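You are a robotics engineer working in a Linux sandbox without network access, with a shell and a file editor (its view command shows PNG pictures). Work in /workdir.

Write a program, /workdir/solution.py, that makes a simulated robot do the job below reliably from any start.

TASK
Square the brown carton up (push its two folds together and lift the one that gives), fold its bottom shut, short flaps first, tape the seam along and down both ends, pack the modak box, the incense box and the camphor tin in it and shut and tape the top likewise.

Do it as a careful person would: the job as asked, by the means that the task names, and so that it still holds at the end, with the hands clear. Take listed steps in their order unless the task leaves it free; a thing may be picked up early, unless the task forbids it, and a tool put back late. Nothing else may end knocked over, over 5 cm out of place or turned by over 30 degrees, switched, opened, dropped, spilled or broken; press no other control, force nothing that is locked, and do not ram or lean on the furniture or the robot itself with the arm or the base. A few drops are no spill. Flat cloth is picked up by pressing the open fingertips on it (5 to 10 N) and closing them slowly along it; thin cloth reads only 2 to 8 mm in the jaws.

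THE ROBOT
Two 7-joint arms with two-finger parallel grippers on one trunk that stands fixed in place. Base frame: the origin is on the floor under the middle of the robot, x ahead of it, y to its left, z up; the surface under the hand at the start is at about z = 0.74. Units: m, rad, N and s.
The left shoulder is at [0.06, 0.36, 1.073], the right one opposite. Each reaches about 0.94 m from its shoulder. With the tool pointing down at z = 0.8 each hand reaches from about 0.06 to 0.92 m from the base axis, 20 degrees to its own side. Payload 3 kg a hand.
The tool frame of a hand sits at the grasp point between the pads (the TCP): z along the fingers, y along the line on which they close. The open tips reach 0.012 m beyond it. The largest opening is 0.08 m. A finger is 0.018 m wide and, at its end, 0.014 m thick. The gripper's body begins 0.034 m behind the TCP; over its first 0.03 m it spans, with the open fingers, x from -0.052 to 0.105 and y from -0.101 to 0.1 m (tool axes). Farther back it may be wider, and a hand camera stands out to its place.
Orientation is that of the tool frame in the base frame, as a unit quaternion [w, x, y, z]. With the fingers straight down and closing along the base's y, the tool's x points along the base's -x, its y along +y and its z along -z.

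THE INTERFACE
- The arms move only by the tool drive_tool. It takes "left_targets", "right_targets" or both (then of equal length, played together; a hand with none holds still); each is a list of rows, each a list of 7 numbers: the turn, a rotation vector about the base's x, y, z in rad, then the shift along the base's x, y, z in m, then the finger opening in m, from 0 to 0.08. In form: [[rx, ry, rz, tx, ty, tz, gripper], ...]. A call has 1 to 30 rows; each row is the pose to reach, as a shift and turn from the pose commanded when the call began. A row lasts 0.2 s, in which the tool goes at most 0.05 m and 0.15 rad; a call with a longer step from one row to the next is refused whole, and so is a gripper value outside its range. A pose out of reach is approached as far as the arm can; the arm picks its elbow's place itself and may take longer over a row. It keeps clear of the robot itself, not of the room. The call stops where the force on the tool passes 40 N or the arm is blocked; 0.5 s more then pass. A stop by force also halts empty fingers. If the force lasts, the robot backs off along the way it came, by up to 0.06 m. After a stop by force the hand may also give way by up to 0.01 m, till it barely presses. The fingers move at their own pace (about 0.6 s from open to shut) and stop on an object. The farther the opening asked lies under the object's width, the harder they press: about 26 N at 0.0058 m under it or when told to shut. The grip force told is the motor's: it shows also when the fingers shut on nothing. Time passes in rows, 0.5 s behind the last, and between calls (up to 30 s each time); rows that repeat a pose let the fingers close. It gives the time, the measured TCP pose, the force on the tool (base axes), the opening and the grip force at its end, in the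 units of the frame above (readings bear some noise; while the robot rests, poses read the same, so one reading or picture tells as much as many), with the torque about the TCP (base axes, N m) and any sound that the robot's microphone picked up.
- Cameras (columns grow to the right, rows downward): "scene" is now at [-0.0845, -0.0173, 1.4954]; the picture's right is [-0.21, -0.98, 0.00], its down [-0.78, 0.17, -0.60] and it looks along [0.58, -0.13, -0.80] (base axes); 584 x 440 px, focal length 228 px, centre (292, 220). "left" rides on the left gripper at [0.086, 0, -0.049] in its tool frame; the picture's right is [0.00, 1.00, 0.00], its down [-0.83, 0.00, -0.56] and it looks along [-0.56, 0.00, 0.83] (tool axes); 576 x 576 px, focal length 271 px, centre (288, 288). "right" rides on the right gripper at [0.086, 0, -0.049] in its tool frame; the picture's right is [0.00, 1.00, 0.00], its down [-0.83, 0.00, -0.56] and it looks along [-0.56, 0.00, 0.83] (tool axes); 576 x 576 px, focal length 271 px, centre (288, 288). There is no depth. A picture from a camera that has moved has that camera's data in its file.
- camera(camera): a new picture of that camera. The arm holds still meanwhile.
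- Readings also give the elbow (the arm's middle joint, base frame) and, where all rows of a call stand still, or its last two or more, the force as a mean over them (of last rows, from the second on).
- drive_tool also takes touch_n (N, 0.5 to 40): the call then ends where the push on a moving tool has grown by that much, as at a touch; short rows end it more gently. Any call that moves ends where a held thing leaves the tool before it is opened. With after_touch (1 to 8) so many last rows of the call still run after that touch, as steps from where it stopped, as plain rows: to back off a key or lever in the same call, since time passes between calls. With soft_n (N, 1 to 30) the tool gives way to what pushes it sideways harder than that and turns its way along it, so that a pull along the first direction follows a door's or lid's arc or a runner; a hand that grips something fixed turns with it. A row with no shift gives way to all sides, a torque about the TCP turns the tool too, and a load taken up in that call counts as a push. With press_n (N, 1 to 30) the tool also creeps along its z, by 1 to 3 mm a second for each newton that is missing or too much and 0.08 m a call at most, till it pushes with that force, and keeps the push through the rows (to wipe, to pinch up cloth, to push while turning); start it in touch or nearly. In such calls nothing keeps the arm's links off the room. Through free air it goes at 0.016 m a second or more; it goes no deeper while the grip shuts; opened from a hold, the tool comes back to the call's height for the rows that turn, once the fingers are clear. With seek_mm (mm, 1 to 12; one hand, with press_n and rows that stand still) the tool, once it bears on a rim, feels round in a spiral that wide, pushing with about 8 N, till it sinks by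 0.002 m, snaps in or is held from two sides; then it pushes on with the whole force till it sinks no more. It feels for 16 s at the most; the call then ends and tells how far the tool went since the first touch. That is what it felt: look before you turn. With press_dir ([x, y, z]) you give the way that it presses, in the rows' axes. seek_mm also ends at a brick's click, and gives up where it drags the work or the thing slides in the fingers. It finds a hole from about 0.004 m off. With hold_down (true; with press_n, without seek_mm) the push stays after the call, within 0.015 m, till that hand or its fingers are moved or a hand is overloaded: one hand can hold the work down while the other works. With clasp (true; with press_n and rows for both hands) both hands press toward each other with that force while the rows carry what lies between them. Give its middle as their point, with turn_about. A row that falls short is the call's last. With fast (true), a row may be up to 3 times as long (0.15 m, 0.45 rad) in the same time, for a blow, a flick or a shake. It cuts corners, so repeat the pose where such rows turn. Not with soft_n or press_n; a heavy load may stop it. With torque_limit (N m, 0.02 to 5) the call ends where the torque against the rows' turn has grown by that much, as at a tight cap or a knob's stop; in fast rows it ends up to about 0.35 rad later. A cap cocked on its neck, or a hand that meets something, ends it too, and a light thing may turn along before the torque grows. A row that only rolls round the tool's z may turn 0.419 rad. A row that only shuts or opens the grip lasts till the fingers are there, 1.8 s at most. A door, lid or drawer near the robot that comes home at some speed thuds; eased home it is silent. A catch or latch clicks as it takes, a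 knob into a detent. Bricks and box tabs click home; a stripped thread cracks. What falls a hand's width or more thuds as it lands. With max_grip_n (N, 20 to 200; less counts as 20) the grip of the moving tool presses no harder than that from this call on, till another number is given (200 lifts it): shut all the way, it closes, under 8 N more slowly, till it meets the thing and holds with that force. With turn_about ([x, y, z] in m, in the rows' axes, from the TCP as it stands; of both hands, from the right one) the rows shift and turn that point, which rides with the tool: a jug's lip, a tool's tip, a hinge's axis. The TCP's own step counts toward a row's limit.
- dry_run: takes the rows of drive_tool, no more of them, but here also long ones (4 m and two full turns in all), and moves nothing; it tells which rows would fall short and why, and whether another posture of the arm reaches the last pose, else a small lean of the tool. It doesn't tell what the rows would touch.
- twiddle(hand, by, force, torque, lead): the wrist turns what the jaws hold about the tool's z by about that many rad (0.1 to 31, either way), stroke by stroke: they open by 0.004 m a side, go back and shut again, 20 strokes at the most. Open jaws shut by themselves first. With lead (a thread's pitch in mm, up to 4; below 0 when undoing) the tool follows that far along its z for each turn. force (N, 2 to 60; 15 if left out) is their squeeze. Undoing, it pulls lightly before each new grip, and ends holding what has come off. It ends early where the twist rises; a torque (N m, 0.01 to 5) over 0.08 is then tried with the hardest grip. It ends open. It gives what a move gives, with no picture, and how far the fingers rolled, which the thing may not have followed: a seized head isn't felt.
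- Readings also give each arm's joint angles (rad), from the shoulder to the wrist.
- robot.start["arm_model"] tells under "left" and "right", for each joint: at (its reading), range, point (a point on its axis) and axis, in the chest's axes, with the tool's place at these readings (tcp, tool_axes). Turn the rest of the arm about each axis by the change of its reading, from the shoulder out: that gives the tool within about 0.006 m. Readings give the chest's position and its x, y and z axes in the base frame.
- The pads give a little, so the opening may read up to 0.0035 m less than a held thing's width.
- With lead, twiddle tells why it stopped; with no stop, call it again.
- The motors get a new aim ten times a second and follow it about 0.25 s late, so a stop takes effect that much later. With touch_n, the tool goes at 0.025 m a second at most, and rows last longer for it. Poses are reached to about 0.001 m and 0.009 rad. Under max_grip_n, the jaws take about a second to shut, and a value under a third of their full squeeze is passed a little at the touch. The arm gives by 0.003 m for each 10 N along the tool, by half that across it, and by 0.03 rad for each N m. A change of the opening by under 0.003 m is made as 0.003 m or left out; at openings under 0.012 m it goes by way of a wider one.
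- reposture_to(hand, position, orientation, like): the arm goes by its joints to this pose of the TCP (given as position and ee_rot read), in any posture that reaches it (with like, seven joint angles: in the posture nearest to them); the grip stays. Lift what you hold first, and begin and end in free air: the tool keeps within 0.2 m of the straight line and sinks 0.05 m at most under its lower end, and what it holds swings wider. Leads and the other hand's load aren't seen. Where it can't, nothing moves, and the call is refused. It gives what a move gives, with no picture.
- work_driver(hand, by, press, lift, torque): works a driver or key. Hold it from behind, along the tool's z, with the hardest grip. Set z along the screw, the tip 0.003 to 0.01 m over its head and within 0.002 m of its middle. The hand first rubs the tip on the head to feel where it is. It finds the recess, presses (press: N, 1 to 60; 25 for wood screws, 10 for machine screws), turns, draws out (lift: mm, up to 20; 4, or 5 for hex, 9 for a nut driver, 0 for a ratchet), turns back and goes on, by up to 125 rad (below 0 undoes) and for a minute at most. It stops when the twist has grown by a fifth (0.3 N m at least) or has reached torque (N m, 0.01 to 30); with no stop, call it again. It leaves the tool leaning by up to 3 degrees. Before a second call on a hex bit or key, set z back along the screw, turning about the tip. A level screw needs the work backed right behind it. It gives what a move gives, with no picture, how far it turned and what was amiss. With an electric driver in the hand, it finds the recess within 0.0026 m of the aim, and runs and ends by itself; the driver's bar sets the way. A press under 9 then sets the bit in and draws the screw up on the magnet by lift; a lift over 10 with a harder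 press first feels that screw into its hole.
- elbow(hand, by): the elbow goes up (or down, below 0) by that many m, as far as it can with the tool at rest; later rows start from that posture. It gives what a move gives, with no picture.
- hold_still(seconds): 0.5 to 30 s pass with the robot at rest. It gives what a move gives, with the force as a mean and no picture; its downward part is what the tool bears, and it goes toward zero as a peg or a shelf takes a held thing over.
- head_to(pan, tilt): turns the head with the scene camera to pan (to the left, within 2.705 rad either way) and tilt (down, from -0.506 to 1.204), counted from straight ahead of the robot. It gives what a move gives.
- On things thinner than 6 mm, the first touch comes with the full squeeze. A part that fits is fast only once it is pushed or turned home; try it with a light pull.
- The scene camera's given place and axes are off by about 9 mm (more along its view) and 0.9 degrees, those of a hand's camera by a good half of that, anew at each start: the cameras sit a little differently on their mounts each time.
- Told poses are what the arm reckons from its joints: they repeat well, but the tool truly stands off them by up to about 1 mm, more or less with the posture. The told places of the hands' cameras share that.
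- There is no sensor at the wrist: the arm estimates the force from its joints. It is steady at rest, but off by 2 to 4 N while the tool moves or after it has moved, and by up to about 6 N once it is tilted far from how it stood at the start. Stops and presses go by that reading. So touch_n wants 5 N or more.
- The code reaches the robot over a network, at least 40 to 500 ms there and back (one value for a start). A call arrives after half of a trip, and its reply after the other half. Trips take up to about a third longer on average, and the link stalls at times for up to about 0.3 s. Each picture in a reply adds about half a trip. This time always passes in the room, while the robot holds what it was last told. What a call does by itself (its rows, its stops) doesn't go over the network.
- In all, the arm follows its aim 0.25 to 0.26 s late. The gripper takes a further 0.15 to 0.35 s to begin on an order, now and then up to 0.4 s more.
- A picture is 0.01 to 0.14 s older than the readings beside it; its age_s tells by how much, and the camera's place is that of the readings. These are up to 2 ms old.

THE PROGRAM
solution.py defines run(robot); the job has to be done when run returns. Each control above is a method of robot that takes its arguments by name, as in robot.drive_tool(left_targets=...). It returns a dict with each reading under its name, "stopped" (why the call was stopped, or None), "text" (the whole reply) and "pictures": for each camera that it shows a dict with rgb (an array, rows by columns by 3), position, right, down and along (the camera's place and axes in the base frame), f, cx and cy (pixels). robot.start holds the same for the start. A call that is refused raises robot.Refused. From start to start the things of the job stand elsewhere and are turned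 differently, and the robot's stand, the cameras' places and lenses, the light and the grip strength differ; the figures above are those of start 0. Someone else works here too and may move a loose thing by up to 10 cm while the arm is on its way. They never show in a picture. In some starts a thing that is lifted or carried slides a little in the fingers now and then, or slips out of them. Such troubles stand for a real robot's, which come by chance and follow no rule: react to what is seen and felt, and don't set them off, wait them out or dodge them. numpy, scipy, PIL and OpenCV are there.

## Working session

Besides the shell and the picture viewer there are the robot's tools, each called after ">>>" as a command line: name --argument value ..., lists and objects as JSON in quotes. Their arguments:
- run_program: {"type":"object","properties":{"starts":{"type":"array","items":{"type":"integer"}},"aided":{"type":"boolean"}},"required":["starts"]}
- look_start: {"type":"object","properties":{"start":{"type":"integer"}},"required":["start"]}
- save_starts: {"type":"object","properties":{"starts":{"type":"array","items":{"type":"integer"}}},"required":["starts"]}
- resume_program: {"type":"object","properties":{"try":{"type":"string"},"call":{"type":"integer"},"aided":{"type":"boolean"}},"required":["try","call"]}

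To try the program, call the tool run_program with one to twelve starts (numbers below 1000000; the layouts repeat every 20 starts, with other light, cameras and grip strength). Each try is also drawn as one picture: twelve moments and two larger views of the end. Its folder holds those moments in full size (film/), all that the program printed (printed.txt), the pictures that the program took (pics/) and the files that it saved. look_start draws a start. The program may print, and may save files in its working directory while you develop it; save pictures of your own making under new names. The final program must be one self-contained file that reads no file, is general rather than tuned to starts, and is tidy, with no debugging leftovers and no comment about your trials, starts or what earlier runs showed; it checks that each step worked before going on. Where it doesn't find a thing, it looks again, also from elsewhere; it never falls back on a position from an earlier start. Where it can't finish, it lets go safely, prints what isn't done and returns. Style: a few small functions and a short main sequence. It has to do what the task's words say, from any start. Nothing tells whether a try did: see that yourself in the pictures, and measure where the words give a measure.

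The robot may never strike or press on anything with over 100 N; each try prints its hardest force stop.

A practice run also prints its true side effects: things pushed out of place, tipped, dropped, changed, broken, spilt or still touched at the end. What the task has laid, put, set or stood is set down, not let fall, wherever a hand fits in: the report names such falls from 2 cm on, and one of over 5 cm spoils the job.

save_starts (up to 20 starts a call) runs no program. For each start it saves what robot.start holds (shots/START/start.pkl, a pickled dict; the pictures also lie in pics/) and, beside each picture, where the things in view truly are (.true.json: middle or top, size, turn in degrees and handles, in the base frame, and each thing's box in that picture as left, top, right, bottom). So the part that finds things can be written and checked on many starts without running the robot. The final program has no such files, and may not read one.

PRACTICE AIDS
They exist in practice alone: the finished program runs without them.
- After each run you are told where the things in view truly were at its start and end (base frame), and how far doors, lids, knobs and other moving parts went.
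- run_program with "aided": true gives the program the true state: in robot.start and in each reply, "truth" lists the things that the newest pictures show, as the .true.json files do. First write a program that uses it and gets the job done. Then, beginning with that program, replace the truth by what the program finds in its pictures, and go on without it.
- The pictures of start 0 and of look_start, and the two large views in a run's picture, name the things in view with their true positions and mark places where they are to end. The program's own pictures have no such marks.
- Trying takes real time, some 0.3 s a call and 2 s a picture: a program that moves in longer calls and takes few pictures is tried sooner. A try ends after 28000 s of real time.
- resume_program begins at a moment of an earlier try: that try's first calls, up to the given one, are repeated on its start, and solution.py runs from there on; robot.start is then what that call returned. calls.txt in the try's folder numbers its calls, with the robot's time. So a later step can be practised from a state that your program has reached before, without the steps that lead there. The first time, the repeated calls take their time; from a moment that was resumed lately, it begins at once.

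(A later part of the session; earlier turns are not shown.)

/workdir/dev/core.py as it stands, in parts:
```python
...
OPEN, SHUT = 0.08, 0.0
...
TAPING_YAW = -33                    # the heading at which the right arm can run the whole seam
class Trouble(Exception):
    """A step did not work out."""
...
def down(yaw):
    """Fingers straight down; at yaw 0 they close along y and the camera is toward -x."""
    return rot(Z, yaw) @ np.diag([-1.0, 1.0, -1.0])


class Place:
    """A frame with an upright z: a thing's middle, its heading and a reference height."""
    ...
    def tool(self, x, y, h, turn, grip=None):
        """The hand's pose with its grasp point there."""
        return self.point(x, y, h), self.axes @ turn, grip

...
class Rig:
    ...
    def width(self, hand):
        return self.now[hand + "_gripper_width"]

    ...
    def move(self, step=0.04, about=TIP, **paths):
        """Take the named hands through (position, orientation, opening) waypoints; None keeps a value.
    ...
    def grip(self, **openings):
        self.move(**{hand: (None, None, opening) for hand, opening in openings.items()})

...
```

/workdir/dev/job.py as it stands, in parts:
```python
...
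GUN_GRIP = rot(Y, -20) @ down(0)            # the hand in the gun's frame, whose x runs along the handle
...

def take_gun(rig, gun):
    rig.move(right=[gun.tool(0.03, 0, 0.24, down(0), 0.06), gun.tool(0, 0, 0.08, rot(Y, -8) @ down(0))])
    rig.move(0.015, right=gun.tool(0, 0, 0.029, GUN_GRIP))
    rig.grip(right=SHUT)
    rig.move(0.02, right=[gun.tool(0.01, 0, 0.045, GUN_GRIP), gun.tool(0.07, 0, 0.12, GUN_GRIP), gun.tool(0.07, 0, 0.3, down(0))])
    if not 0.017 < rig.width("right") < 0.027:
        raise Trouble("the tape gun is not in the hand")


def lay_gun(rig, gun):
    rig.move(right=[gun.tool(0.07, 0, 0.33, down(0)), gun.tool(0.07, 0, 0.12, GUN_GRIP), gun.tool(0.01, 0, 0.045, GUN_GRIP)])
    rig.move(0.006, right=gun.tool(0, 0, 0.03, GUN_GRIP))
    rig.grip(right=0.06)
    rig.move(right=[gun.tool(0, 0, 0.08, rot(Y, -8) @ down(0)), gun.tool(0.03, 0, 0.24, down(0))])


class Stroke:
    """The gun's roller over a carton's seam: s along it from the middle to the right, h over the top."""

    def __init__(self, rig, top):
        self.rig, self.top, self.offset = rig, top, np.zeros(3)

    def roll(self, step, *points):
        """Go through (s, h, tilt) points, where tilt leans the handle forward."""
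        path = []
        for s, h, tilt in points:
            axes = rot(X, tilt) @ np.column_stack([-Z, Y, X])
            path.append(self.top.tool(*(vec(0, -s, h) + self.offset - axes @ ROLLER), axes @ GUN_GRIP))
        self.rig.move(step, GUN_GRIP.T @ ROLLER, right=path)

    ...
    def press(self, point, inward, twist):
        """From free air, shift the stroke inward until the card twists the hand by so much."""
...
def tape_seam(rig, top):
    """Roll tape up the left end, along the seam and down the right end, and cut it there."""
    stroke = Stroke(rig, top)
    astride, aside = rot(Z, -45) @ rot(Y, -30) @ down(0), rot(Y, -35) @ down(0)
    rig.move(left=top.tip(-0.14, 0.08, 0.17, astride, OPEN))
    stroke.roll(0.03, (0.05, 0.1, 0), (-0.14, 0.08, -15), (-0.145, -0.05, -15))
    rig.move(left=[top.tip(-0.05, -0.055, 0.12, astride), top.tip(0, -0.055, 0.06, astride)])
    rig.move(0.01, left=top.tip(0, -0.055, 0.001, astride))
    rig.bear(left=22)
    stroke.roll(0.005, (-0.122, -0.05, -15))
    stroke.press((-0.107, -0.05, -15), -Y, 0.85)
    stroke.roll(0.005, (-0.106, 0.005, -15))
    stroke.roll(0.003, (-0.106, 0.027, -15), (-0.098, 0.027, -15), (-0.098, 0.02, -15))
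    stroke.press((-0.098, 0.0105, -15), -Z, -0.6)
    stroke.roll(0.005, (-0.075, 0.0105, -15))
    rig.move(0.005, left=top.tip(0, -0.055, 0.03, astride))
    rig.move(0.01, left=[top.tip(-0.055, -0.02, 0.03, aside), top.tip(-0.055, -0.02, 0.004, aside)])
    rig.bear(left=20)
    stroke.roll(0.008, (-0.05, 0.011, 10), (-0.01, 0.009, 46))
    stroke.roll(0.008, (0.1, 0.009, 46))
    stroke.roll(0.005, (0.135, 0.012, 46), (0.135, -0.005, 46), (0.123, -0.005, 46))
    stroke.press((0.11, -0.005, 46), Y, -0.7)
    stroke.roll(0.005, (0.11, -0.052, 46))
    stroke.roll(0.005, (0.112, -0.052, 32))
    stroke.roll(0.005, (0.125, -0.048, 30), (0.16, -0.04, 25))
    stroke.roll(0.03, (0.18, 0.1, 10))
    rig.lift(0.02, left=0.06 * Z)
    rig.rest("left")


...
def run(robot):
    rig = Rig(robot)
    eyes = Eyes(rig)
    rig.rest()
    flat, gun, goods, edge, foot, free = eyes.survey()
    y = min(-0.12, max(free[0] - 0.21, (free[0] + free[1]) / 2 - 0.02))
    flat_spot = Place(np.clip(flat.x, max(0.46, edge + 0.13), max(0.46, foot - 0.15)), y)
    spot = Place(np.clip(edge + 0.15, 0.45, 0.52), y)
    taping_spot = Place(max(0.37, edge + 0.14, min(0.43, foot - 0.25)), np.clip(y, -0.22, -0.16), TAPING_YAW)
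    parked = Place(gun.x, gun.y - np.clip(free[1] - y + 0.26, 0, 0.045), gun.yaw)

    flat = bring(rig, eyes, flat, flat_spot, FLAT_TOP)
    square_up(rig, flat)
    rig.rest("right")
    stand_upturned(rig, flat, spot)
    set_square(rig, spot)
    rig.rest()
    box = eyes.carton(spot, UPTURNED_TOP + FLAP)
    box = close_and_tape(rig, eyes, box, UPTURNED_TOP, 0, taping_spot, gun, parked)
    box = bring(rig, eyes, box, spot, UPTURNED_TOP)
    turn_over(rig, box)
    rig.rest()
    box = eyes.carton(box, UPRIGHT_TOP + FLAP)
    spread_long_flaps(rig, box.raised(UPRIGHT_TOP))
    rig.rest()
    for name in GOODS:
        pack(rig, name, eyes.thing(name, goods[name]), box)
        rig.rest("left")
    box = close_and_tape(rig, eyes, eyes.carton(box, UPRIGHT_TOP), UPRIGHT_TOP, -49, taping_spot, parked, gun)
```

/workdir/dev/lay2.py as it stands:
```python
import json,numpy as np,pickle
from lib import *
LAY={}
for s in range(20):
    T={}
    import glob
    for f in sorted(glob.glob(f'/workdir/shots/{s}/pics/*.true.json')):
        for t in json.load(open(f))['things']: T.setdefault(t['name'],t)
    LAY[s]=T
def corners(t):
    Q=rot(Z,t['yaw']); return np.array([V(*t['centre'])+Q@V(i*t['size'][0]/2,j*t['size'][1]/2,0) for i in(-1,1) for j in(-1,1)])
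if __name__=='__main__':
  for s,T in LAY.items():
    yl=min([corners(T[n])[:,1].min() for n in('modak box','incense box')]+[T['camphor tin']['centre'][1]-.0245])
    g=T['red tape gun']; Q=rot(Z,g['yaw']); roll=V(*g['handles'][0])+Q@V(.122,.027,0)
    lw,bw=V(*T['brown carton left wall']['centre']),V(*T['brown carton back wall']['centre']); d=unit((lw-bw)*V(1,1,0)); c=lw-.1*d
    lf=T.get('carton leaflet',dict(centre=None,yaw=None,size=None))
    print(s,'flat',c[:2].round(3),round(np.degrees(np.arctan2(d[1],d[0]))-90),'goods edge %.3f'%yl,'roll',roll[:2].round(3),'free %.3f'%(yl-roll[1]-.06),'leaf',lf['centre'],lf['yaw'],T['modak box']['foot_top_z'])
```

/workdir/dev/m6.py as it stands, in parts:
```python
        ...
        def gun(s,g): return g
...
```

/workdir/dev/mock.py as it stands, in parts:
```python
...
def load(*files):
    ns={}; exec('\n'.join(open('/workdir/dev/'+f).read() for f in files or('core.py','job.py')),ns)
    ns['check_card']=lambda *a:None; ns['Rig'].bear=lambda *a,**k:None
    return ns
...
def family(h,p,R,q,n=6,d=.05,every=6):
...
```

View /workdir/pics/a.png

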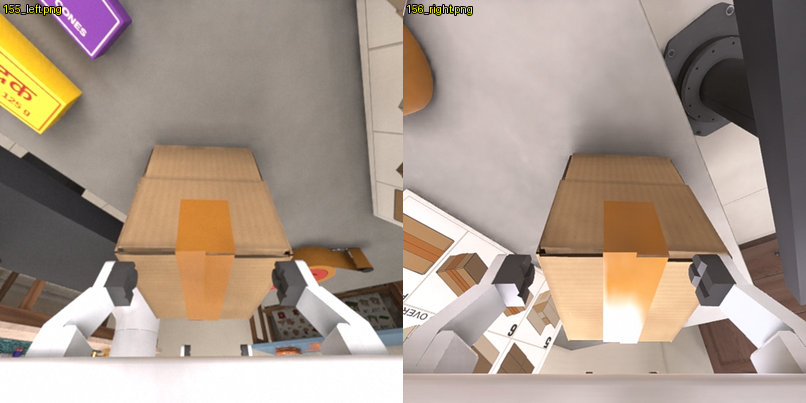

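```bash
cd /workdir/dev; cat mock.py m6.py kin.py
```

```text
import sys,numpy as np
from caps import ARM,caps,SG,Rot,V,unit,rv
def seg(A,B,r,C,D,s):
    # all pairs capsule distance
    t=np.linspace(0,1,7)[None,:,None]; P=A[:,None]+(B-A)[:,None]*t; E=D-C
    d=P[:,:,None]-C[None,None]; u=np.clip((d*E).sum(-1)/(E*E).sum(-1),0,1)
    return np.linalg.norm(d-u[...,None]*E,axis=-1).min(1)-r[:,None]-s[None]
def arr(C,keep=None):
    n=[k for k in C if keep is None or k in keep]; return n,np.array([C[k][0] for k in n]),np.array([C[k][1] for k in n]),np.array([C[k][2] for k in n])
def clr(C1,C2,k1=None,k2=None):
    n,*a=arr(C1,k1); m,*b=arr(C2,k2); D=seg(*a,*b); i,j=np.unravel_index(D.argmin(),D.shape); return round(float(D[i,j]),3),n[i],m[j]
E=unit(V(.193,0,.265))
class Mock:
    def __init__(s,ns,foot=.59):
        s.ns=ns; s.foot=foot; s.gun=None; s.q={h:ARM[h].ik(*ns['REST'][h][:2],ns['REST'][h][2],20,0)[0] for h in ARM}; s.cmd={h:list(ns['REST'][h][:2]) for h in ARM}; s.w={h:.08 for h in ARM}; s.n=0; s.reset(); s.start=s.reply(); s.log=False
    def reset(s): s.m={h:(9,) for h in ARM}; s.e={h:(0,) for h in ARM}; s.c=(9,); s.l=(9,); s.sc=(9,)
    def reply(s):
        r={'stopped':None,'text':''}
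        for h in ARM:
            p,R=s.cmd[h]; r[h+'_position']=p; r[h+'_ee_rot']=np.roll(Rot.from_matrix(R).as_quat(),1); r[h+'_gripper_width']=s.w[h]; r[h+'_contact_force']=V(0,30 if h=='left' else -30,0)
        return r
    def reposture_to(s,hand,position,orientation,like):
        R=Rot.from_quat(np.roll(orientation,-1)).as_matrix(); s.cmd[hand]=[np.array(position),R]; s.q[hand]=ARM[hand].ik(position,R,like,40,0)[0]; return s.reply()
    def drive_tool(s,**kw):
        s.n+=1; rows={h:kw[h+'_targets'] for h in ARM if h+'_targets' in kw}; base={h:list(s.cmd[h]) for h in rows}; N=len(next(iter(rows.values()))); last=None
        for i in range(N):
            mv=0
            for h in rows:
                r=rows[h][i]; p=base[h][0]+r[3:6]; R=Rot.from_rotvec(r[:3]).as_matrix()@base[h][1]; s.cmd[h]=[p,R]; s.w[h]=r[6]
                p0,R0=ARM[h].fk(s.q[h])[:2]; mv=max(mv,np.linalg.norm(p-p0)/.02,np.linalg.norm(rv(R@R0.T))/.08)
            if mv<1 and i<N-1: continue
            for h in rows:
                s.q[h],e,m=ARM[h].ik(*s.cmd[h],s.q[h],it=10 if mv<1.6 else 12,null=.005); A=ARM[h]; mm=np.minimum(s.q[h]-A.rng[:,0],A.rng[:,1]-s.q[h]); mm[5]=min(mm[5],s.q[h][5]); m=mm.min()
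                s.m[h]=min(s.m[h],(round(float(m),2),'j%d'%(mm.argmin()+1),s.n)); s.e[h]=max(s.e[h],(round(float(e),3),s.n))
            C={h:caps(h,s.q[h],s.gun if h=='right' else None) for h in ARM}
            s.c=min(s.c,(*clr(C['left'],C['right'],None,[k for k in C['right'] if k!='nose']),s.n))
            for h in rows:
                n,A,B,r=arr(C[h]); P=np.r_[A,B]-V(s.foot,0,.74); d=P-np.clip(P@E,0,.328)[:,None]*E; d=np.hypot(d[:,0],d[:,2])-np.r_[r,r]; s.l=min(s.l,(round(float(d.min()),3),h[0]+'.'+n[d.argmin()%len(n)],s.n))
                s.sc=min(s.sc,(*clr(C[h],C[h],('base','sh','up'),('l6','l7','l7b','hand','cam','handle','roll','fb')),h[0],s.n))
        if s.log: print('  ',s.n,s.q['left'].round(2),s.q['right'].round(2),clr(C['left'],C['right']))
        return s.reply()
    def rep(s,tag):
        f=lambda t:' '.join(map(str,t))
        print(f"{tag:22s} L[{f(s.m['left'])}] R[{f(s.m['right'])}]",*[f'ERR{h[0]}[{f(s.e[h])}]' for h in ARM if s.e[h][0]>.002],f"arms[{f(s.c)}] leaf[{f(s.l)}] self[{f(s.sc)}]"); s.reset()
def load(*files):
    ns={}; exec('\n'.join(open('/workdir/dev/'+f).read() for f in files or('core.py','job.py')),ns)
    ns['check_card']=lambda *a:None; ns['Rig'].bear=lambda *a,**k:None
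    return ns
def trial(ns,tag,fn,foot=.59,log=False,gun=False):
    m=Mock(ns,foot); m.log=log; rig=ns['Rig'](m)
    if gun: m.gun=ns['GUN_GRIP'].T
    try: fn(rig)
    except ns['Trouble'] as e: print('T',e)
    m.rep(tag); return m
if __name__=='__main__':
    ns=load(); globals().update({k:v for k,v in ns.items() if k[0]!='_'})
    def f(rig): t=Place(.453,-.151,1.4,.907); fold_short_flaps(rig,t,(120,120)); rig.robot.rep('short'); fold_long_flaps(rig,t)
    trial(ns,'long',f,.665,True)
def family(h,p,R,q,n=6,d=.05,every=6):
    A=ARM[h]; out={0:A.ik(p,R,q,30,0)[0]}
    for sg in(1,-1):
        q=out[0].copy(); prev=None
        for i in range(1,n*every+1):
            p0,R0,P,Ax=A.fk(q); v=np.linalg.svd(np.vstack([np.cross(Ax,p0-P).T,Ax.T]))[2][-1]
            v=v*(sg*np.sign(v[0]) if prev is None else np.sign(v@prev)); prev=v; q=A.ik(p,R,q+d*v,4,0)[0]
            if i%every==0: out[sg*i//every]=q
    return dict(sorted(out.items()))
# whole job on real layouts in the mock
from mock import *
from lay2 import LAY,corners
import re
src=open('teyes.py').read(); T_={}; exec('\n'.join(src.split('\n')[:2]),T_); EDGE,FOOT=T_['EDGE'],T_['FOOT']
def one(k,only=None,bad=True):
    ns=load(); globals().update({a:v for a,v in ns.items() if a[0]!='_' and a not in('run',)})
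    T=LAY[k]; m=Mock(ns,FOOT[k]); out=[]
    class Eyes:
        def __init__(s,rig): s.rig=rig
        def survey(s):
            yl=min([corners(T[n])[:,1].min() for n in('modak box','incense box')]+[T['camphor tin']['centre'][1]-.0245])
            lw,bw=V(*T['brown carton left wall']['centre']),V(*T['brown carton back wall']['centre']); d=unit((lw-bw)*V(1,1,0)); c=lw-.1*d
            t=T['red tape gun']; p=V(*t['handles'][0])+.04*rot(Z,t['yaw'])@X; gun=Place(p[0],p[1],t['yaw'])
            return Place(c[0],c[1],np.degrees(np.arctan2(d[1],d[0]))-90),gun,{n:s.thing(n,None) for n in GOODS},EDGE[k],FOOT[k],(yl,gun.point(.082,.027,0)[1]+.06)
        def carton(s,g,top): return g
        def gun(s,g): return g
        def thing(s,n,g): t=T[n]; return Place(*t['centre'][:2],(t['yaw']+200)%180-200 if n!='camphor tin' else -180)
    ns['Eyes']=Eyes
    def wrap(n,fn):
        def g(rig,*a,**kw):
            m.reset(); m.gun=GUN_GRIP.T if n=='tape_seam' else None
            rig.width=lambda h:GOODS[a[0]][0][1] if n=='pack' else .022
            if only and n not in only: return
            fn(rig,*a,**kw)
            f=lambda t:' '.join(map(str,t)); P=[]
            for h in ARM:
                if m.m[h][0]<.08: P.append(f'{h[0]}[{f(m.m[h])}]')
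                if m.e[h][0]>.002: P.append(f'ERR{h[0]}[{f(m.e[h])}]')
            if m.c[0]<.028: P.append(f'arms[{f(m.c)}]')
            if m.l[0]<.015: P.append(f'leaf[{f(m.l)}]')
            if m.sc[0]<.03: P.append(f'self[{f(m.sc)}]')
            pl=[x for x in a if isinstance(x,Place)][-1]
            if P: out.append(f"{k:2d} {n[:12]:12s} ({pl.x:.2f},{pl.y:.2f},{pl.yaw:.0f},{pl.z:.2f}) "+' '.join(P))
        return g
    for n in 'slide square_up stand_upturned set_square fold_short_flaps fold_long_flaps take_gun lay_gun tape_seam turn_over spread_long_flaps pack'.split(): ns[n]=wrap(n,ns[n])
    ns['run'](m); return '\n'.join(out)
if __name__=='__main__':
    from multiprocessing import Pool
    from functools import partial
    ks=[int(a) for a in sys.argv[1:] if a.isdigit()] or range(20); only=[a for a in sys.argv[1:] if not a.isdigit()]
    with Pool(2) as p:
        for o in p.imap(partial(one,only=only),ks):
            if o: print(o)
import pickle, numpy as np
from lib import *
ST=pickle.load(open('/workdir/shots/15/start.pkl','rb'))
class Arm:
    def __init__(s,h):
        m=ST['arm_model'][h]; c=np.array(ST['chest position']); s.h=h
        s.at=np.array(m['at']); s.rng=np.array(m['range']); s.pt=np.array(m['point'])+c; s.ax=np.array([unit(a) for a in m['axis']])
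        s.tcp=np.array(m['tcp'])+c; s.R=Rot.from_matrix(np.array(m['tool_axes']).T).as_matrix()
    def fk(s,q):
        R=np.eye(3); t=np.zeros(3); P=[];A=[]
        for i in range(7):
            p=R@s.pt[i]+t; a=R@s.ax[i]; P.append(p);A.append(a)
            d=q[i]-s.at[i]; K=np.array([[0,-a[2],a[1]],[a[2],0,-a[0]],[-a[1],a[0],0]]); Q=np.eye(3)+np.sin(d)*K+(1-np.cos(d))*K@K
            R=Q@R; t=Q@(t-p)+p
        return R@s.tcp+t,R@s.R,np.array(P),np.array(A)
    def ik(s,p,R,q,it=60,null=0.05):
        q=np.array(q,float); mid=s.rng.mean(1); half=(s.rng[:,1]-s.rng[:,0])/2
        for k in range(it):
            p0,R0,P,A=s.fk(q); e=np.r_[p-p0,.3*rv(R@R0.T)]
            J=np.vstack([np.cross(A,p0-P).T,.3*A.T]); Ji=J.T@np.linalg.inv(J@J.T+1e-4*np.eye(6))
            x=(q-mid)/half; g=-np.sign(x)*np.abs(x)**3*null*4
            dq=Ji@e+(np.eye(7)-Ji@J)@g*(k<it-8); dq*=min(1,.3/np.abs(dq).max())
            q=np.clip(q+dq,s.rng[:,0],s.rng[:,1])
        p0,R0,P,A=s.fk(q); err=np.linalg.norm(np.r_[p-p0,.3*rv(R@R0.T)])
        return q,err,np.minimum(q-s.rng[:,0],s.rng[:,1]-q).min()
    def path(s,W,q,verbose=True):
        cur=s.fk(q)[:2]; out=[]
        for p,R in W:
            d=rv(R@cur[1].T); k=int(max(1,np.linalg.norm(p-cur[0])/.04,np.linalg.norm(d)/.15)); worst=0;mm=9
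            for j in range(1,k+1):
                q,e,m=s.ik(cur[0]+(p-cur[0])*j/k,Rot.from_rotvec(d*j/k).as_matrix()@cur[1],q,it=14); worst=max(worst,e);mm=min(mm,m)
            cur=(p,R); out.append((q,worst,mm))
            if verbose: P=s.fk(q)[2]; print(np.round(p,3),'q',np.round(q,2),'err %.3f marg %.2f'%(worst,mm),'elb',np.round(P[3],2),'wr',np.round(P[5],2))
        return out
ARM={h:Arm(h) for h in('left','right')}
if __name__=='__main__':
    print(ARM['right'].fk([-0.138,-0.278,-0.199,2.567,-0.072,0.85,-0.283])[:2])
    q=[-0.138,-0.278,-0.199,2.567,-0.072,0.85,-0.283]
    for yaw in (0,30,60,90,120):
        print('tool z yaw',yaw)
        Q=rot(Z,yaw); s_=Q@Y; R0=frame(Q@X,-s_); c=V(.45,-.13,.84); W=[(V(.45,-.4,1.05),down(10))]
        for sp,a in((-.11,45),(-.1,20),(.1,0),(.11,-45)):
            u=s_*np.sin(a*D)-Z*np.cos(a*D); R=frame(Q@X,np.cross(-(Q@X),u)); W.append((c+s_*sp-.19*u,R))
        ARM['right'].path(W,q)
```

```bash
cd /workdir/dev; python3 - <<'E'
s=open('mock.py').read()
s=s.replace("ns['Rig'].bear=lambda *a,**k:None","ns['Rig'].bear=lambda *a,**k:None; ns['Stroke'].press=lambda s,p,*a:s.roll(.003,p)")
open('mock.py','w').write(s)
s=open('job.py').read()
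s=s.replace("spot = Place(np.clip(edge + 0.15, 0.45, 0.52), y)","spot = Place(max(edge + 0.15, np.clip(foot - 0.15, 0.44, 0.48)), y)")
s=s.replace("stroke.press((-0.107, -0.05, -15), -Y, 0.85)\n    stroke.roll(0.005, (-0.106, 0.005, -15))","stroke.press((-0.106, -0.052, -15), -Y, 0.9)\n    stroke.roll(0.005, (-0.104, -0.03, -15), (-0.104, 0.005, -15))")
s=s.replace("stroke.press((0.11, -0.005, 46), Y, -0.7)\n    stroke.roll(0.005, (0.11, -0.052, 46))\n    stroke.roll(0.005, (0.112, -0.052, 32))","stroke.press((0.112, -0.005, 46), Y, -0.72)\n    stroke.roll(0.005, (0.1115, -0.054, 46))\n    stroke.roll(0.005, (0.114, -0.054, 32))")
open('job.py','w').write(s)
E
time python3 m6.py
```

```text
 0 square_up    (0.47,-0.28,0,0.74) l[0.02 j6 13]
 0 fold_long_fl (0.48,-0.28,0,0.91) arms[0.022 hand hand 37]
 0 tape_seam    (0.43,-0.22,-33,0.91) l[0.05 j6 72] arms[0.0 con roll 74]
 0 pack         (0.48,-0.28,0,0.74) ERRl[0.006 119]
 0 pack         (0.48,-0.28,0,0.74) ERRl[0.006 128]
 0 fold_long_fl (0.48,-0.28,0,0.84) r[-0.02 j6 151] arms[0.022 hand hand 146]
 0 tape_seam    (0.43,-0.22,-33,0.84) l[-0.04 j6 179] arms[0.0 con roll 181]
 1 square_up    (0.46,-0.12,0,0.74) l[-0.1 j6 13]
 1 fold_long_fl (0.48,-0.12,0,0.91) arms[0.022 hand hand 37]
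 1 take_gun     (0.41,-0.50,7,0.74) r[-0.02 j6 58]
 1 tape_seam    (0.43,-0.16,-33,0.91) l[-0.05 j6 72] arms[0.0 con roll 74]
 1 lay_gun      (0.41,-0.50,7,0.74) r[-0.07 j6 87]
 1 fold_long_fl (0.48,-0.12,0,0.84) arms[0.022 hand hand 146]
 1 take_gun     (0.41,-0.50,7,0.74) r[-0.02 j6 165]
 1 tape_seam    (0.43,-0.16,-33,0.84) l[-0.18 j6 179] arms[0.0 con roll 181]
 1 lay_gun      (0.41,-0.50,7,0.74) r[-0.08 j6 194]
 2 fold_long_fl (0.48,-0.27,0,0.91) arms[0.022 hand hand 37]
 2 take_gun     (0.40,-0.58,3,0.74) r[0.05 j6 60]
 2 tape_seam    (0.43,-0.22,-33,0.91) l[0.05 j6 72] arms[0.0 con roll 74]
 2 lay_gun      (0.40,-0.62,3,0.74) r[0.07 j6 85]
 2 fold_long_fl (0.48,-0.27,0,0.84) r[-0.01 j6 151] arms[0.022 hand hand 146]
 2 tape_seam    (0.43,-0.22,-33,0.84) l[-0.04 j6 179] arms[0.0 con roll 181]
 2 lay_gun      (0.40,-0.58,3,0.74) r[0.06 j6 194]
 3 square_up    (0.46,-0.16,0,0.74) l[-0.09 j6 13]
 3 fold_long_fl (0.48,-0.16,0,0.91) arms[0.022 hand hand 37]
 3 take_gun     (0.43,-0.52,0,0.74) r[-0.54 j6 58]
 3 tape_seam    (0.43,-0.16,-33,0.91) l[-0.05 j6 72] arms[0.0 con roll 74]
 3 lay_gun      (0.43,-0.52,0,0.74) r[-0.58 j6 87] ERRr[0.154 87]
 3 fold_long_fl (0.48,-0.16,0,0.84) arms[0.022 hand hand 146]
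 3 take_gun     (0.43,-0.52,0,0.74) r[-0.54 j6 165]
 3 tape_seam    (0.43,-0.16,-33,0.84) l[-0.18 j6 179] arms[0.0 con roll 181]
 3 lay_gun      (0.43,-0.52,0,0.74) r[-0.58 j6 194] ERRr[0.154 194]
 4 square_up    (0.46,-0.22,0,0.74) l[-0.05 j6 13]
 4 fold_long_fl (0.48,-0.22,0,0.91) arms[0.022 hand hand 37]
 4 tape_seam    (0.41,-0.22,-33,0.91) l[0.05 j6 72] arms[0.0 con roll 74]
 4 fold_long_fl (0.48,-0.22,0,0.84) r[0.04 j6 151] arms[0.022 hand hand 146]
 4 tape_seam    (0.41,-0.22,-33,0.84) l[-0.05 j6 179] arms[0.0 con roll 181]
 5 square_up    (0.46,-0.12,0,0.74) l[-0.11 j6 13]
 5 fold_long_fl (0.48,-0.12,0,0.91) arms[0.022 hand hand 37]
 5 take_gun     (0.42,-0.47,2,0.74) r[-0.58 j6 58] ERRr[0.01 58]
 5 tape_seam    (0.40,-0.16,-33,0.91) l[-0.04 j6 72] arms[0.0 con roll 74]
 5 lay_gun      (0.42,-0.47,2,0.74) r[-0.58 j6 84] ERRr[0.012 85]
 5 fold_long_fl (0.48,-0.12,0,0.84) arms[0.022 hand hand 146]
 5 take_gun     (0.42,-0.47,2,0.74) r[-0.58 j6 165] ERRr[0.01 165]
 5 tape_seam    (0.40,-0.16,-33,0.84) l[-0.17 j6 179] arms[0.0 con roll 181]
 5 lay_gun      (0.42,-0.47,2,0.74) r[-0.58 j6 191] ERRr[0.012 192]
 6 square_up    (0.46,-0.12,0,0.74) l[-0.11 j6 13]
 6 fold_long_fl (0.44,-0.12,0,0.91) arms[0.022 hand hand 37]
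 6 take_gun     (0.38,-0.48,10,0.74) r[0.06 j6 58]
 6 tape_seam    (0.37,-0.16,-33,0.91) l[-0.03 j6 72] ERRl[0.037 83] arms[0.0 con roll 74]
 6 lay_gun      (0.38,-0.48,10,0.74) r[0.06 j6 87]
 6 pack         (0.44,-0.12,0,0.74) l[-0.01 j6 113] ERRl[0.012 112]
 6 pack         (0.44,-0.12,0,0.74) l[0.07 j6 122]
 6 fold_long_fl (0.44,-0.12,0,0.84) arms[0.022 hand hand 146] leaf[0.012 l.hand 153]
 6 slide        (0.37,-0.16,-33,0.74) r[0.07 j4 162]
 6 take_gun     (0.38,-0.48,10,0.74) r[0.07 j6 165]
 6 tape_seam    (0.37,-0.16,-33,0.84) l[-0.19 j6 179] arms[0.0 con roll 181]
 6 lay_gun      (0.38,-0.48,10,0.74) r[0.05 j6 194]
 7 square_up    (0.47,-0.23,0,0.74) l[-0.03 j6 13]
 7 fold_long_fl (0.48,-0.23,0,0.91) arms[0.022 hand hand 37]
 7 tape_seam    (0.42,-0.22,-33,0.91) l[0.05 j6 72] arms[0.0 con roll 74]
 7 fold_long_fl (0.48,-0.23,0,0.84) r[0.03 j6 151] arms[0.022 hand hand 146]
 7 tape_seam    (0.42,-0.22,-33,0.84) l[-0.05 j6 179] arms[0.0 con roll 181]
 8 square_up    (0.46,-0.12,0,0.74) l[-0.11 j6 13]
 8 fold_long_fl (0.48,-0.12,0,0.91) arms[0.022 hand hand 37]
 8 tape_seam    (0.43,-0.16,-33,0.91) l[-0.05 j6 72] arms[0.0 con roll 74]
 8 pack         (0.48,-0.12,0,0.74) l[0.07 j6 113]
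 8 fold_long_fl (0.48,-0.12,0,0.84) arms[0.022 hand hand 146]
 8 tape_seam    (0.43,-0.16,-33,0.84) l[-0.18 j6 179] arms[0.0 con roll 181]
 9 square_up    (0.46,-0.28,0,0.74) l[0.02 j6 13]
 9 fold_long_fl (0.48,-0.28,0,0.91) arms[0.022 hand hand 37]
 9 take_gun     (0.42,-0.58,2,0.74) r[-0.06 j6 60]
 9 tape_seam    (0.40,-0.22,-33,0.91) l[0.05 j6 72] arms[0.0 con roll 74]
 9 lay_gun      (0.42,-0.63,2,0.74) r[-0.0 j6 85]
 9 pack         (0.48,-0.28,0,0.74) ERRl[0.01 119]
 9 pack         (0.48,-0.28,0,0.74) ERRl[0.011 125]
 9 fold_long_fl (0.48,-0.28,0,0.84) r[-0.02 j6 151] arms[0.022 hand hand 146]
 9 take_gun     (0.42,-0.63,2,0.74) r[0.03 j6 165]
 9 tape_seam    (0.40,-0.22,-33,0.84) l[-0.06 j6 179] arms[0.0 con roll 181]
 9 lay_gun      (0.42,-0.58,2,0.74) r[0.04 j6 194]
10 square_up    (0.46,-0.17,0,0.74) l[-0.09 j6 13]
10 fold_long_fl (0.48,-0.17,0,0.91) arms[0.022 hand hand 37]
10 take_gun     (0.37,-0.52,2,0.74) r[0.06 j6 58]
10 tape_seam    (0.41,-0.17,-33,0.91) l[-0.03 j6 72] arms[0.0 con roll 74]
10 lay_gun      (0.37,-0.52,2,0.74) r[0.06 j6 87]
10 fold_long_fl (0.48,-0.17,0,0.84) arms[0.022 hand hand 146]
10 take_gun     (0.37,-0.52,2,0.74) r[0.07 j6 165]
10 tape_seam    (0.41,-0.17,-33,0.84) l[-0.14 j6 179] arms[0.0 con roll 181]
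10 lay_gun      (0.37,-0.52,2,0.74) r[0.05 j6 194]
11 square_up    (0.48,-0.20,0,0.74) l[-0.02 j6 13]
11 fold_long_fl (0.48,-0.20,0,0.91) arms[0.022 hand hand 37]
11 take_gun     (0.45,-0.58,11,0.74) r[0.0 j6 58]
11 tape_seam    (0.44,-0.20,-33,0.91) l[0.01 j6 72] arms[0.0 con roll 74]
11 lay_gun      (0.45,-0.58,11,0.74) r[0.07 j6 85]
11 fold_long_fl (0.48,-0.20,0,0.84) r[0.06 j6 151] arms[0.022 hand hand 146]
11 take_gun     (0.45,-0.58,11,0.74) r[0.0 j6 165]
11 tape_seam    (0.44,-0.20,-33,0.84) l[-0.08 j6 179] arms[0.0 con roll 181]
11 lay_gun      (0.45,-0.58,11,0.74) r[0.07 j6 192]
12 fold_long_fl (0.51,-0.12,0,0.91) arms[0.022 hand hand 37]
12 take_gun     (0.51,-0.49,19,0.74) r[-0.17 j6 58]
12 tape_seam    (0.50,-0.16,-33,0.91) l[-0.03 j6 72] r[-0.58 j6 73] ERRr[1.441 73] arms[-0.11 l6 elb 73]
12 lay_gun      (0.51,-0.49,19,0.74) r[-0.58 j6 84] ERRr[1.07 84]
12 fold_long_fl (0.51,-0.12,0,0.84) arms[0.022 hand hand 146]
12 take_gun     (0.51,-0.49,19,0.74) r[-0.16 j6 165]
12 tape_seam    (0.50,-0.16,-33,0.84) l[-0.15 j6 179] r[-0.58 j6 182] ERRr[1.527 182] arms[-0.108 l6 elb 180] leaf[-0.028 r.hand 182]
12 lay_gun      (0.51,-0.49,19,0.74) r[-0.58 j6 191] ERRr[1.132 191]
13 square_up    (0.46,-0.14,0,0.74) l[-0.1 j6 13]
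13 fold_long_fl (0.47,-0.14,0,0.91) arms[0.022 hand hand 37]
13 tape_seam    (0.37,-0.16,-33,0.91) l[-0.03 j6 72] ERRl[0.037 83] arms[0.0 con roll 74]
13 pack         (0.47,-0.14,0,0.74) l[0.07 j6 113]
13 fold_long_fl (0.47,-0.14,0,0.84) arms[0.022 hand hand 146] leaf[0.012 l.hand 153]
13 slide        (0.37,-0.16,-33,0.74) r[0.07 j4 162]
13 tape_seam    (0.37,-0.16,-33,0.84) l[-0.19 j6 179] arms[0.0 con roll 181]
14 slide        (0.46,-0.14,0,0.74) l[0.07 j6 4]
14 square_up    (0.46,-0.14,0,0.74) l[-0.1 j6 13]
14 fold_long_fl (0.48,-0.14,0,0.91) arms[0.022 hand hand 37]
14 tape_seam    (0.40,-0.16,-33,0.91) l[-0.04 j6 72] arms[0.0 con roll 74]
14 pack         (0.48,-0.14,0,0.74) l[0.07 j6 113]
14 pack         (0.48,-0.14,0,0.74) l[0.07 j7 134]
14 fold_long_fl (0.48,-0.14,0,0.84) arms[0.022 hand hand 146]
14 tape_seam    (0.40,-0.16,-33,0.84) l[-0.17 j6 179] arms[0.0 con roll 181]
15 square_up    (0.46,-0.15,0,0.74) l[-0.1 j6 13]
15 fold_long_fl (0.48,-0.15,0,0.91) arms[0.022 hand hand 37]
15 take_gun     (0.42,-0.53,10,0.74) r[0.04 j6 58]
15 tape_seam    (0.42,-0.16,-33,0.91) l[-0.05 j6 72] arms[0.0 con roll 74]
15 lay_gun      (0.42,-0.53,10,0.74) r[-0.01 j6 87]
15 fold_long_fl (0.48,-0.15,0,0.84) arms[0.022 hand hand 146]
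15 take_gun     (0.42,-0.53,10,0.74) r[0.04 j6 165]
15 tape_seam    (0.42,-0.16,-33,0.84) l[-0.18 j6 179] arms[0.0 con roll 181]
15 lay_gun      (0.42,-0.53,10,0.74) r[-0.01 j6 194]
16 square_up    (0.48,-0.17,0,0.74) l[-0.04 j6 13]
16 fold_long_fl (0.48,-0.17,0,0.91) arms[0.022 hand hand 37]
16 take_gun     (0.43,-0.53,11,0.74) r[-0.01 j6 60]
16 tape_seam    (0.43,-0.17,-33,0.91) l[-0.03 j6 72] arms[0.0 con roll 74]
16 lay_gun      (0.43,-0.54,11,0.74) r[0.01 j6 87]
16 fold_long_fl (0.48,-0.17,0,0.84) arms[0.022 hand hand 146]
16 take_gun     (0.43,-0.54,11,0.74) r[0.0 j6 167]
16 tape_seam    (0.43,-0.17,-33,0.84) l[-0.14 j6 179] arms[0.0 con roll 181]
16 lay_gun      (0.43,-0.53,11,0.74) r[0.0 j6 194]
17 square_up    (0.47,-0.12,0,0.74) l[-0.09 j6 13]
17 fold_long_fl (0.48,-0.12,0,0.91) arms[0.022 hand hand 37]
17 take_gun     (0.47,-0.45,18,0.74) r[-0.44 j6 58]
17 tape_seam    (0.45,-0.16,-33,0.91) l[-0.05 j6 72] arms[0.0 con roll 74]
17 lay_gun      (0.47,-0.49,18,0.74) r[0.05 j6 84]
17 fold_long_fl (0.48,-0.12,0,0.84) arms[0.022 hand hand 146]
17 take_gun     (0.47,-0.49,18,0.74) r[-0.06 j6 167]
17 tape_seam    (0.45,-0.16,-33,0.84) l[-0.18 j6 179] arms[0.0 con roll 181]
17 lay_gun      (0.47,-0.45,18,0.74) r[-0.58 j6 194] ERRr[0.159 194]
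18 square_up    (0.46,-0.20,0,0.74) l[-0.07 j6 13]
18 fold_long_fl (0.46,-0.20,0,0.91) arms[0.022 hand hand 37]
18 slide        (0.37,-0.20,-33,0.74) r[0.05 j4 54]
18 tape_seam    (0.37,-0.20,-33,0.91) l[0.02 j6 72] arms[0.0 con roll 74]
18 slide        (0.46,-0.20,0,0.74) r[0.05 j4 91]
18 fold_long_fl (0.46,-0.20,0,0.84) r[0.06 j6 151] arms[0.022 hand hand 146] leaf[0.012 l.hand 153]
18 slide        (0.37,-0.20,-33,0.74) r[0.05 j4 162]
18 tape_seam    (0.37,-0.20,-33,0.84) l[-0.11 j6 179] arms[0.0 con roll 181]
19 square_up    (0.48,-0.14,0,0.74) l[-0.06 j6 13]
19 fold_long_fl (0.48,-0.14,0,0.91) arms[0.022 hand hand 37]
19 take_gun     (0.40,-0.45,1,0.74) r[-0.58 j6 58] ERRr[0.033 58]
19 tape_seam    (0.43,-0.16,-33,0.91) l[-0.05 j6 72] arms[0.0 con roll 74]
19 lay_gun      (0.40,-0.48,1,0.74) r[-0.58 j6 85] ERRr[0.007 85]
19 fold_long_fl (0.48,-0.14,0,0.84) arms[0.022 hand hand 146]
19 take_gun     (0.40,-0.48,1,0.74) r[-0.06 j6 165]
19 tape_seam    (0.43,-0.16,-33,0.84) l[-0.18 j6 179] arms[0.0 con roll 181]
19 lay_gun      (0.40,-0.45,1,0.74) r[-0.58 j6 194] ERRr[0.128 194]
real	0m44.307s
user	1m27.038s
sys	0m0.179s
```

```bash
cd /workdir/dev; python3 - <<'E'
s=open('job.py').read()
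a=s.index('def take_gun'); b=s.index('class Stroke')
s=s[:a]+'''def take_gun(rig, gun):
    rig.move(right=[gun.tool(0.03, 0, 0.24, down(0), 0.06), gun.tool(0.01, 0, 0.1, down(0))])
    rig.move(0.015, right=gun.tool(0, 0, 0.029, GUN_GRIP))
    rig.grip(right=SHUT)
    rig.move(0.02, right=[gun.tool(0.002, 0, 0.04, GUN_GRIP), gun.tool(0.02, 0, 0.115, down(0)), gun.tool(0.05, 0, 0.3, down(0))])
    if not 0.017 < rig.width("right") < 0.027:
        raise Trouble("the tape gun is not in the hand")


def lay_gun(rig, gun):
    rig.move(right=[gun.tool(0.05, 0, 0.33, down(0)), gun.tool(0.02, 0, 0.12, down(0))])
    rig.move(0.015, right=gun.tool(0.002, 0, 0.042, GUN_GRIP))
    rig.move(0.006, right=gun.tool(0, 0, 0.03, GUN_GRIP))
    rig.grip(right=0.06)
    rig.move(right=[gun.tool(0.01, 0, 0.1, down(0)), gun.tool(0.03, 0, 0.24, down(0))])


'''+s[b:]
s=s.replace("np.clip(y, -0.22, -0.16), TAPING_YAW)","-0.21, TAPING_YAW)")
open('job.py','w').write(s)
s=open('m6.py').read()
s=s.replace("if m.m[h][0]<.08:","if m.m[h][0]<(-.1 if m.m[h][1]=='j6' else .06):").replace("m.c[0]<.028","m.c[0]<-.001")
open('m6.py','w').write(s)
E
time python3 m6.py take_gun lay_gun tape_seam
```

```text
multiprocessing.pool.RemoteTraceback: 
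"""
Traceback (most recent call last):
  File "/workdir/dev/m6.py", line 37, in one
    ns['run'](m); return '\n'.join(out)
    ~~~~~~~~~^^^
  File "<string>", line 509, in run
  File "<string>", line 484, in close_and_tape
  File "/workdir/dev/m6.py", line 28, in g
    if m.m[h][0]<(-.1 if m.m[h][1]=='j6' else .06): P.append(f'{h[0]}[{f(m.m[h])}]')
                         ~~~~~~^^^
IndexError: tuple index out of range
"""

The above exception was the direct cause of the following exception:

Traceback (most recent call last):
  File "/workdir/dev/m6.py", line 43, in <module>
    for o in p.imap(partial(one,only=only),ks):
             ~~~~~~^^^^^^^^^^^^^^^^^^^^^^^^^^^
IndexError: tuple index out of range

real	0m0.575s
user	0m0.854s
sys	0m0.123s
```

```bash
cd /workdir/dev; sed -i "s/m.m\[h\]\[1\]=='j6'/'j6' in m.m[h]/" m6.py; python3 m6.py take_gun lay_gun tape_seam | cut -c1-140 | head -50
```

```text
 1 take_gun     (0.41,-0.50,7,0.74) r[-0.49 j6 8]
 1 lay_gun      (0.41,-0.50,7,0.74) r[-0.58 j6 38] ERRr[0.137 38]
 1 take_gun     (0.41,-0.50,7,0.74) r[-0.49 j6 49]
 1 lay_gun      (0.41,-0.50,7,0.74) r[-0.58 j6 79] ERRr[0.137 79]
 2 take_gun     (0.40,-0.58,3,0.74) r[-0.58 j6 10] ERRr[0.232 10]
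 2 tape_seam    (0.43,-0.21,-33,0.91) r[-0.58 j6 12] ERRr[0.987 31]
 2 lay_gun      (0.40,-0.62,3,0.74) r[-0.58 j6 34] ERRr[1.157 34]
 2 take_gun     (0.40,-0.62,3,0.74) r[-0.11 j6 49]
 3 take_gun     (0.43,-0.52,0,0.74) r[-0.42 j6 8]
 3 lay_gun      (0.43,-0.52,0,0.74) r[-0.55 j6 36]
 3 take_gun     (0.43,-0.52,0,0.74) r[-0.42 j6 49]
 3 lay_gun      (0.43,-0.52,0,0.74) r[-0.56 j6 77]
 5 take_gun     (0.42,-0.47,2,0.74) r[-0.49 j6 8]
 5 lay_gun      (0.42,-0.47,2,0.74) r[-0.56 j6 36]
 5 take_gun     (0.42,-0.47,2,0.74) r[-0.49 j6 49]
 5 lay_gun      (0.42,-0.47,2,0.74) r[-0.56 j6 77]
 6 take_gun     (0.38,-0.48,10,0.74) r[-0.58 j6 8] ERRr[0.012 8]
 6 lay_gun      (0.38,-0.48,10,0.74) r[-0.58 j6 35] ERRr[0.011 36]
 6 take_gun     (0.38,-0.48,10,0.74) r[-0.58 j6 49] ERRr[0.009 49]
 6 lay_gun      (0.38,-0.48,10,0.74) r[-0.58 j6 76] ERRr[0.012 77]
 9 take_gun     (0.42,-0.58,2,0.74) r[-0.37 j6 8]
 9 take_gun     (0.42,-0.63,2,0.74) r[-0.17 j6 49]
10 take_gun     (0.37,-0.52,2,0.74) r[-0.58 j6 8] ERRr[0.011 8]
10 lay_gun      (0.37,-0.52,2,0.74) r[-0.58 j6 38] ERRr[0.123 38]
10 take_gun     (0.37,-0.52,2,0.74) r[-0.58 j6 49] ERRr[0.01 49]
10 lay_gun      (0.37,-0.52,2,0.74) r[-0.58 j6 79] ERRr[0.123 79]
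11 take_gun     (0.45,-0.58,11,0.74) r[-0.18 j6 8]
11 tape_seam    (0.44,-0.21,-33,0.91) arms[-0.002 l7b elb 13]
11 take_gun     (0.45,-0.58,11,0.74) r[-0.18 j6 49]
12 take_gun     (0.51,-0.49,19,0.74) r[-0.18 j6 8]
12 tape_seam    (0.50,-0.21,-33,0.91) ERRr[0.015 12] arms[-0.033 l6 elb 13]
12 lay_gun      (0.51,-0.49,19,0.74) r[-0.17 j6 36]
12 take_gun     (0.51,-0.49,19,0.74) r[-0.17 j6 49]
12 tape_seam    (0.50,-0.21,-33,0.84) arms[-0.06 l6 elb 54]
12 lay_gun      (0.51,-0.49,19,0.74) r[-0.11 j6 77]
13 lay_gun      (0.39,-0.47,15,0.74) r[-0.58 j6 79] ERRr[0.121 79]
15 take_gun     (0.42,-0.53,10,0.74) r[-0.44 j6 8]
15 take_gun     (0.42,-0.53,10,0.74) r[-0.44 j6 49]
16 take_gun     (0.43,-0.53,11,0.74) r[-0.39 j6 8]
16 take_gun     (0.43,-0.54,11,0.74) r[-0.38 j6 49]
17 take_gun     (0.47,-0.45,18,0.74) r[-0.34 j6 8]
17 tape_seam    (0.45,-0.21,-33,0.91) arms[-0.01 l7b elb 13]
17 take_gun     (0.47,-0.49,18,0.74) r[-0.28 j6 49]
17 lay_gun      (0.47,-0.45,18,0.74) r[-0.58 j6 79] ERRr[0.157 79]
19 take_gun     (0.40,-0.45,1,0.74) r[-0.57 j6 8]
19 lay_gun      (0.40,-0.48,1,0.74) r[-0.58 j6 35] ERRr[0.01 36]
19 take_gun     (0.40,-0.48,1,0.74) r[-0.53 j6 49]
19 lay_gun      (0.40,-0.45,1,0.74) r[-0.57 j6 77]
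```

```bash
cd /workdir/dev; cat > m9.py <<'E'
from mock import *
ns=load(); globals().update({k:v for k,v in ns.items() if k[0]!='_'})
for g in (Place(.37,-.52,2),Place(.40,-.45,1),Place(.51,-.49,19),Place(.42,-.63,2)):
    print(g.x,g.y,g.yaw)
    p,R,_=g.tool(0,0,.029,GUN_GRIP)
    for k,q in family('right',p,R,[-.9,1.0,.7,2.4,-1.5,.6,1.2],n=3,every=7).items():
        P=ARM['right'].fk(q)[2]; print('  ',k,q.round(2),'elb',P[3].round(2),'err %.3f'%ARM['right'].ik(p,R,q,1,0)[1])
E
python3 m9.py; grep -n "take_gun" -A12 ../runs/04[0-8]_start15/printed.txt | grep " q " | head -5
```

```text
0.37 -0.52 2
   -3 [-2.08  0.9   1.01  2.71 -2.11  0.45  0.77] elb [-0.01 -0.63  1.24] err 0.000
   -2 [-1.92  0.74  0.92  2.67 -2.17  0.29  0.95] elb [ 0.04 -0.62  1.27] err 0.000
   -1 [-1.75  0.63  0.82  2.63 -2.28  0.18  1.16] elb [ 0.08 -0.6   1.29] err 0.000
   0 [-1.6   0.57  0.72  2.58 -2.43  0.1   1.4 ] elb [ 0.11 -0.58  1.31] err 0.000
   1 [-1.47  0.52  0.65  2.55 -2.61  0.05  1.65] elb [ 0.13 -0.57  1.31] err 0.000
   2 [-1.36  0.49  0.61  2.52 -2.8   0.02  1.92] elb [ 0.15 -0.55  1.32] err 0.000
   3 [-1.32  0.48  0.59  2.51 -2.86  0.02  2.02] elb [ 0.16 -0.55  1.32] err 0.002
0.4 -0.45 1
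   -3 [-1.94  1.    1.08  2.74 -2.17  0.63  1.01] elb [ 0.03 -0.65  1.21] err 0.000
   -2 [-1.79  0.81  1.01  2.71 -2.2   0.46  1.18] elb [ 0.07 -0.63  1.26] err 0.000
   -1 [-1.62  0.67  0.92  2.67 -2.28  0.32  1.38] elb [ 0.11 -0.6   1.29] err 0.000
   0 [-1.44  0.56  0.8   2.63 -2.39  0.22  1.59] elb [ 0.15 -0.57  1.31] err 0.000
   1 [-1.27  0.5   0.69  2.59 -2.52  0.15  1.81] elb [ 0.17 -0.54  1.32] err 0.000
   2 [-1.11  0.45  0.59  2.56 -2.68  0.1   2.05] elb [ 0.19 -0.52  1.33] err 0.000
   3 [-1.09  0.45  0.58  2.56 -2.7   0.1   2.08] elb [ 0.19 -0.52  1.33] err 0.001
0.51 -0.49 19
   -3 [-1.79  1.23  1.12  2.43 -1.82  0.69  0.35] elb [ 0.07 -0.68  1.14] err 0.000
   -2 [-1.66  1.03  1.01  2.41 -1.75  0.48  0.41] elb [ 0.1  -0.66  1.2 ] err 0.000
   -1 [-1.49  0.85  0.87  2.4  -1.68  0.29  0.46] elb [ 0.14 -0.63  1.24] err 0.000
   0 [-1.3   0.72  0.69  2.39 -1.61  0.12  0.49] elb [ 0.18 -0.59  1.27] err 0.000
   1 [-1.09  0.63  0.49  2.39 -1.53 -0.02  0.49] elb [ 0.21 -0.56  1.29] err 0.000
   2 [-0.9   0.58  0.31  2.42 -1.36 -0.12  0.39] elb [ 0.23 -0.53  1.29] err 0.000
   3 [-0.84  0.55  0.27  2.47 -1.12 -0.16  0.17] elb [ 0.23 -0.52  1.3 ] err 0.000
0.42 -0.63 2
   -3 [-2.    0.94  0.96  2.45 -1.72  0.39  0.36] elb [ 0.   -0.65  1.22] err 0.000
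   -2 [-1.82  0.78  0.81  2.44 -1.66  0.2   0.4 ] elb [ 0.05 -0.63  1.26] err 0.000
   -1 [-1.61  0.66  0.62  2.43 -1.6   0.04  0.43] elb [ 0.1  -0.61  1.28] err 0.000
   0 [-1.39  0.59  0.41  2.43 -1.52 -0.09  0.43] elb [ 0.13 -0.59  1.29] err 0.000
   1 [-1.25  0.55  0.28  2.47 -1.32 -0.16  0.27] elb [ 0.15 -0.57  1.3 ] err 0.000
   2 [-1.24  0.54  0.28  2.53 -1.07 -0.18  0.04] elb [ 0.16 -0.57  1.3 ] err 0.000
   3 [-1.25  0.53  0.33  2.58 -0.82 -0.18 -0.19] elb [ 0.16 -0.57  1.31] err 0.000
```

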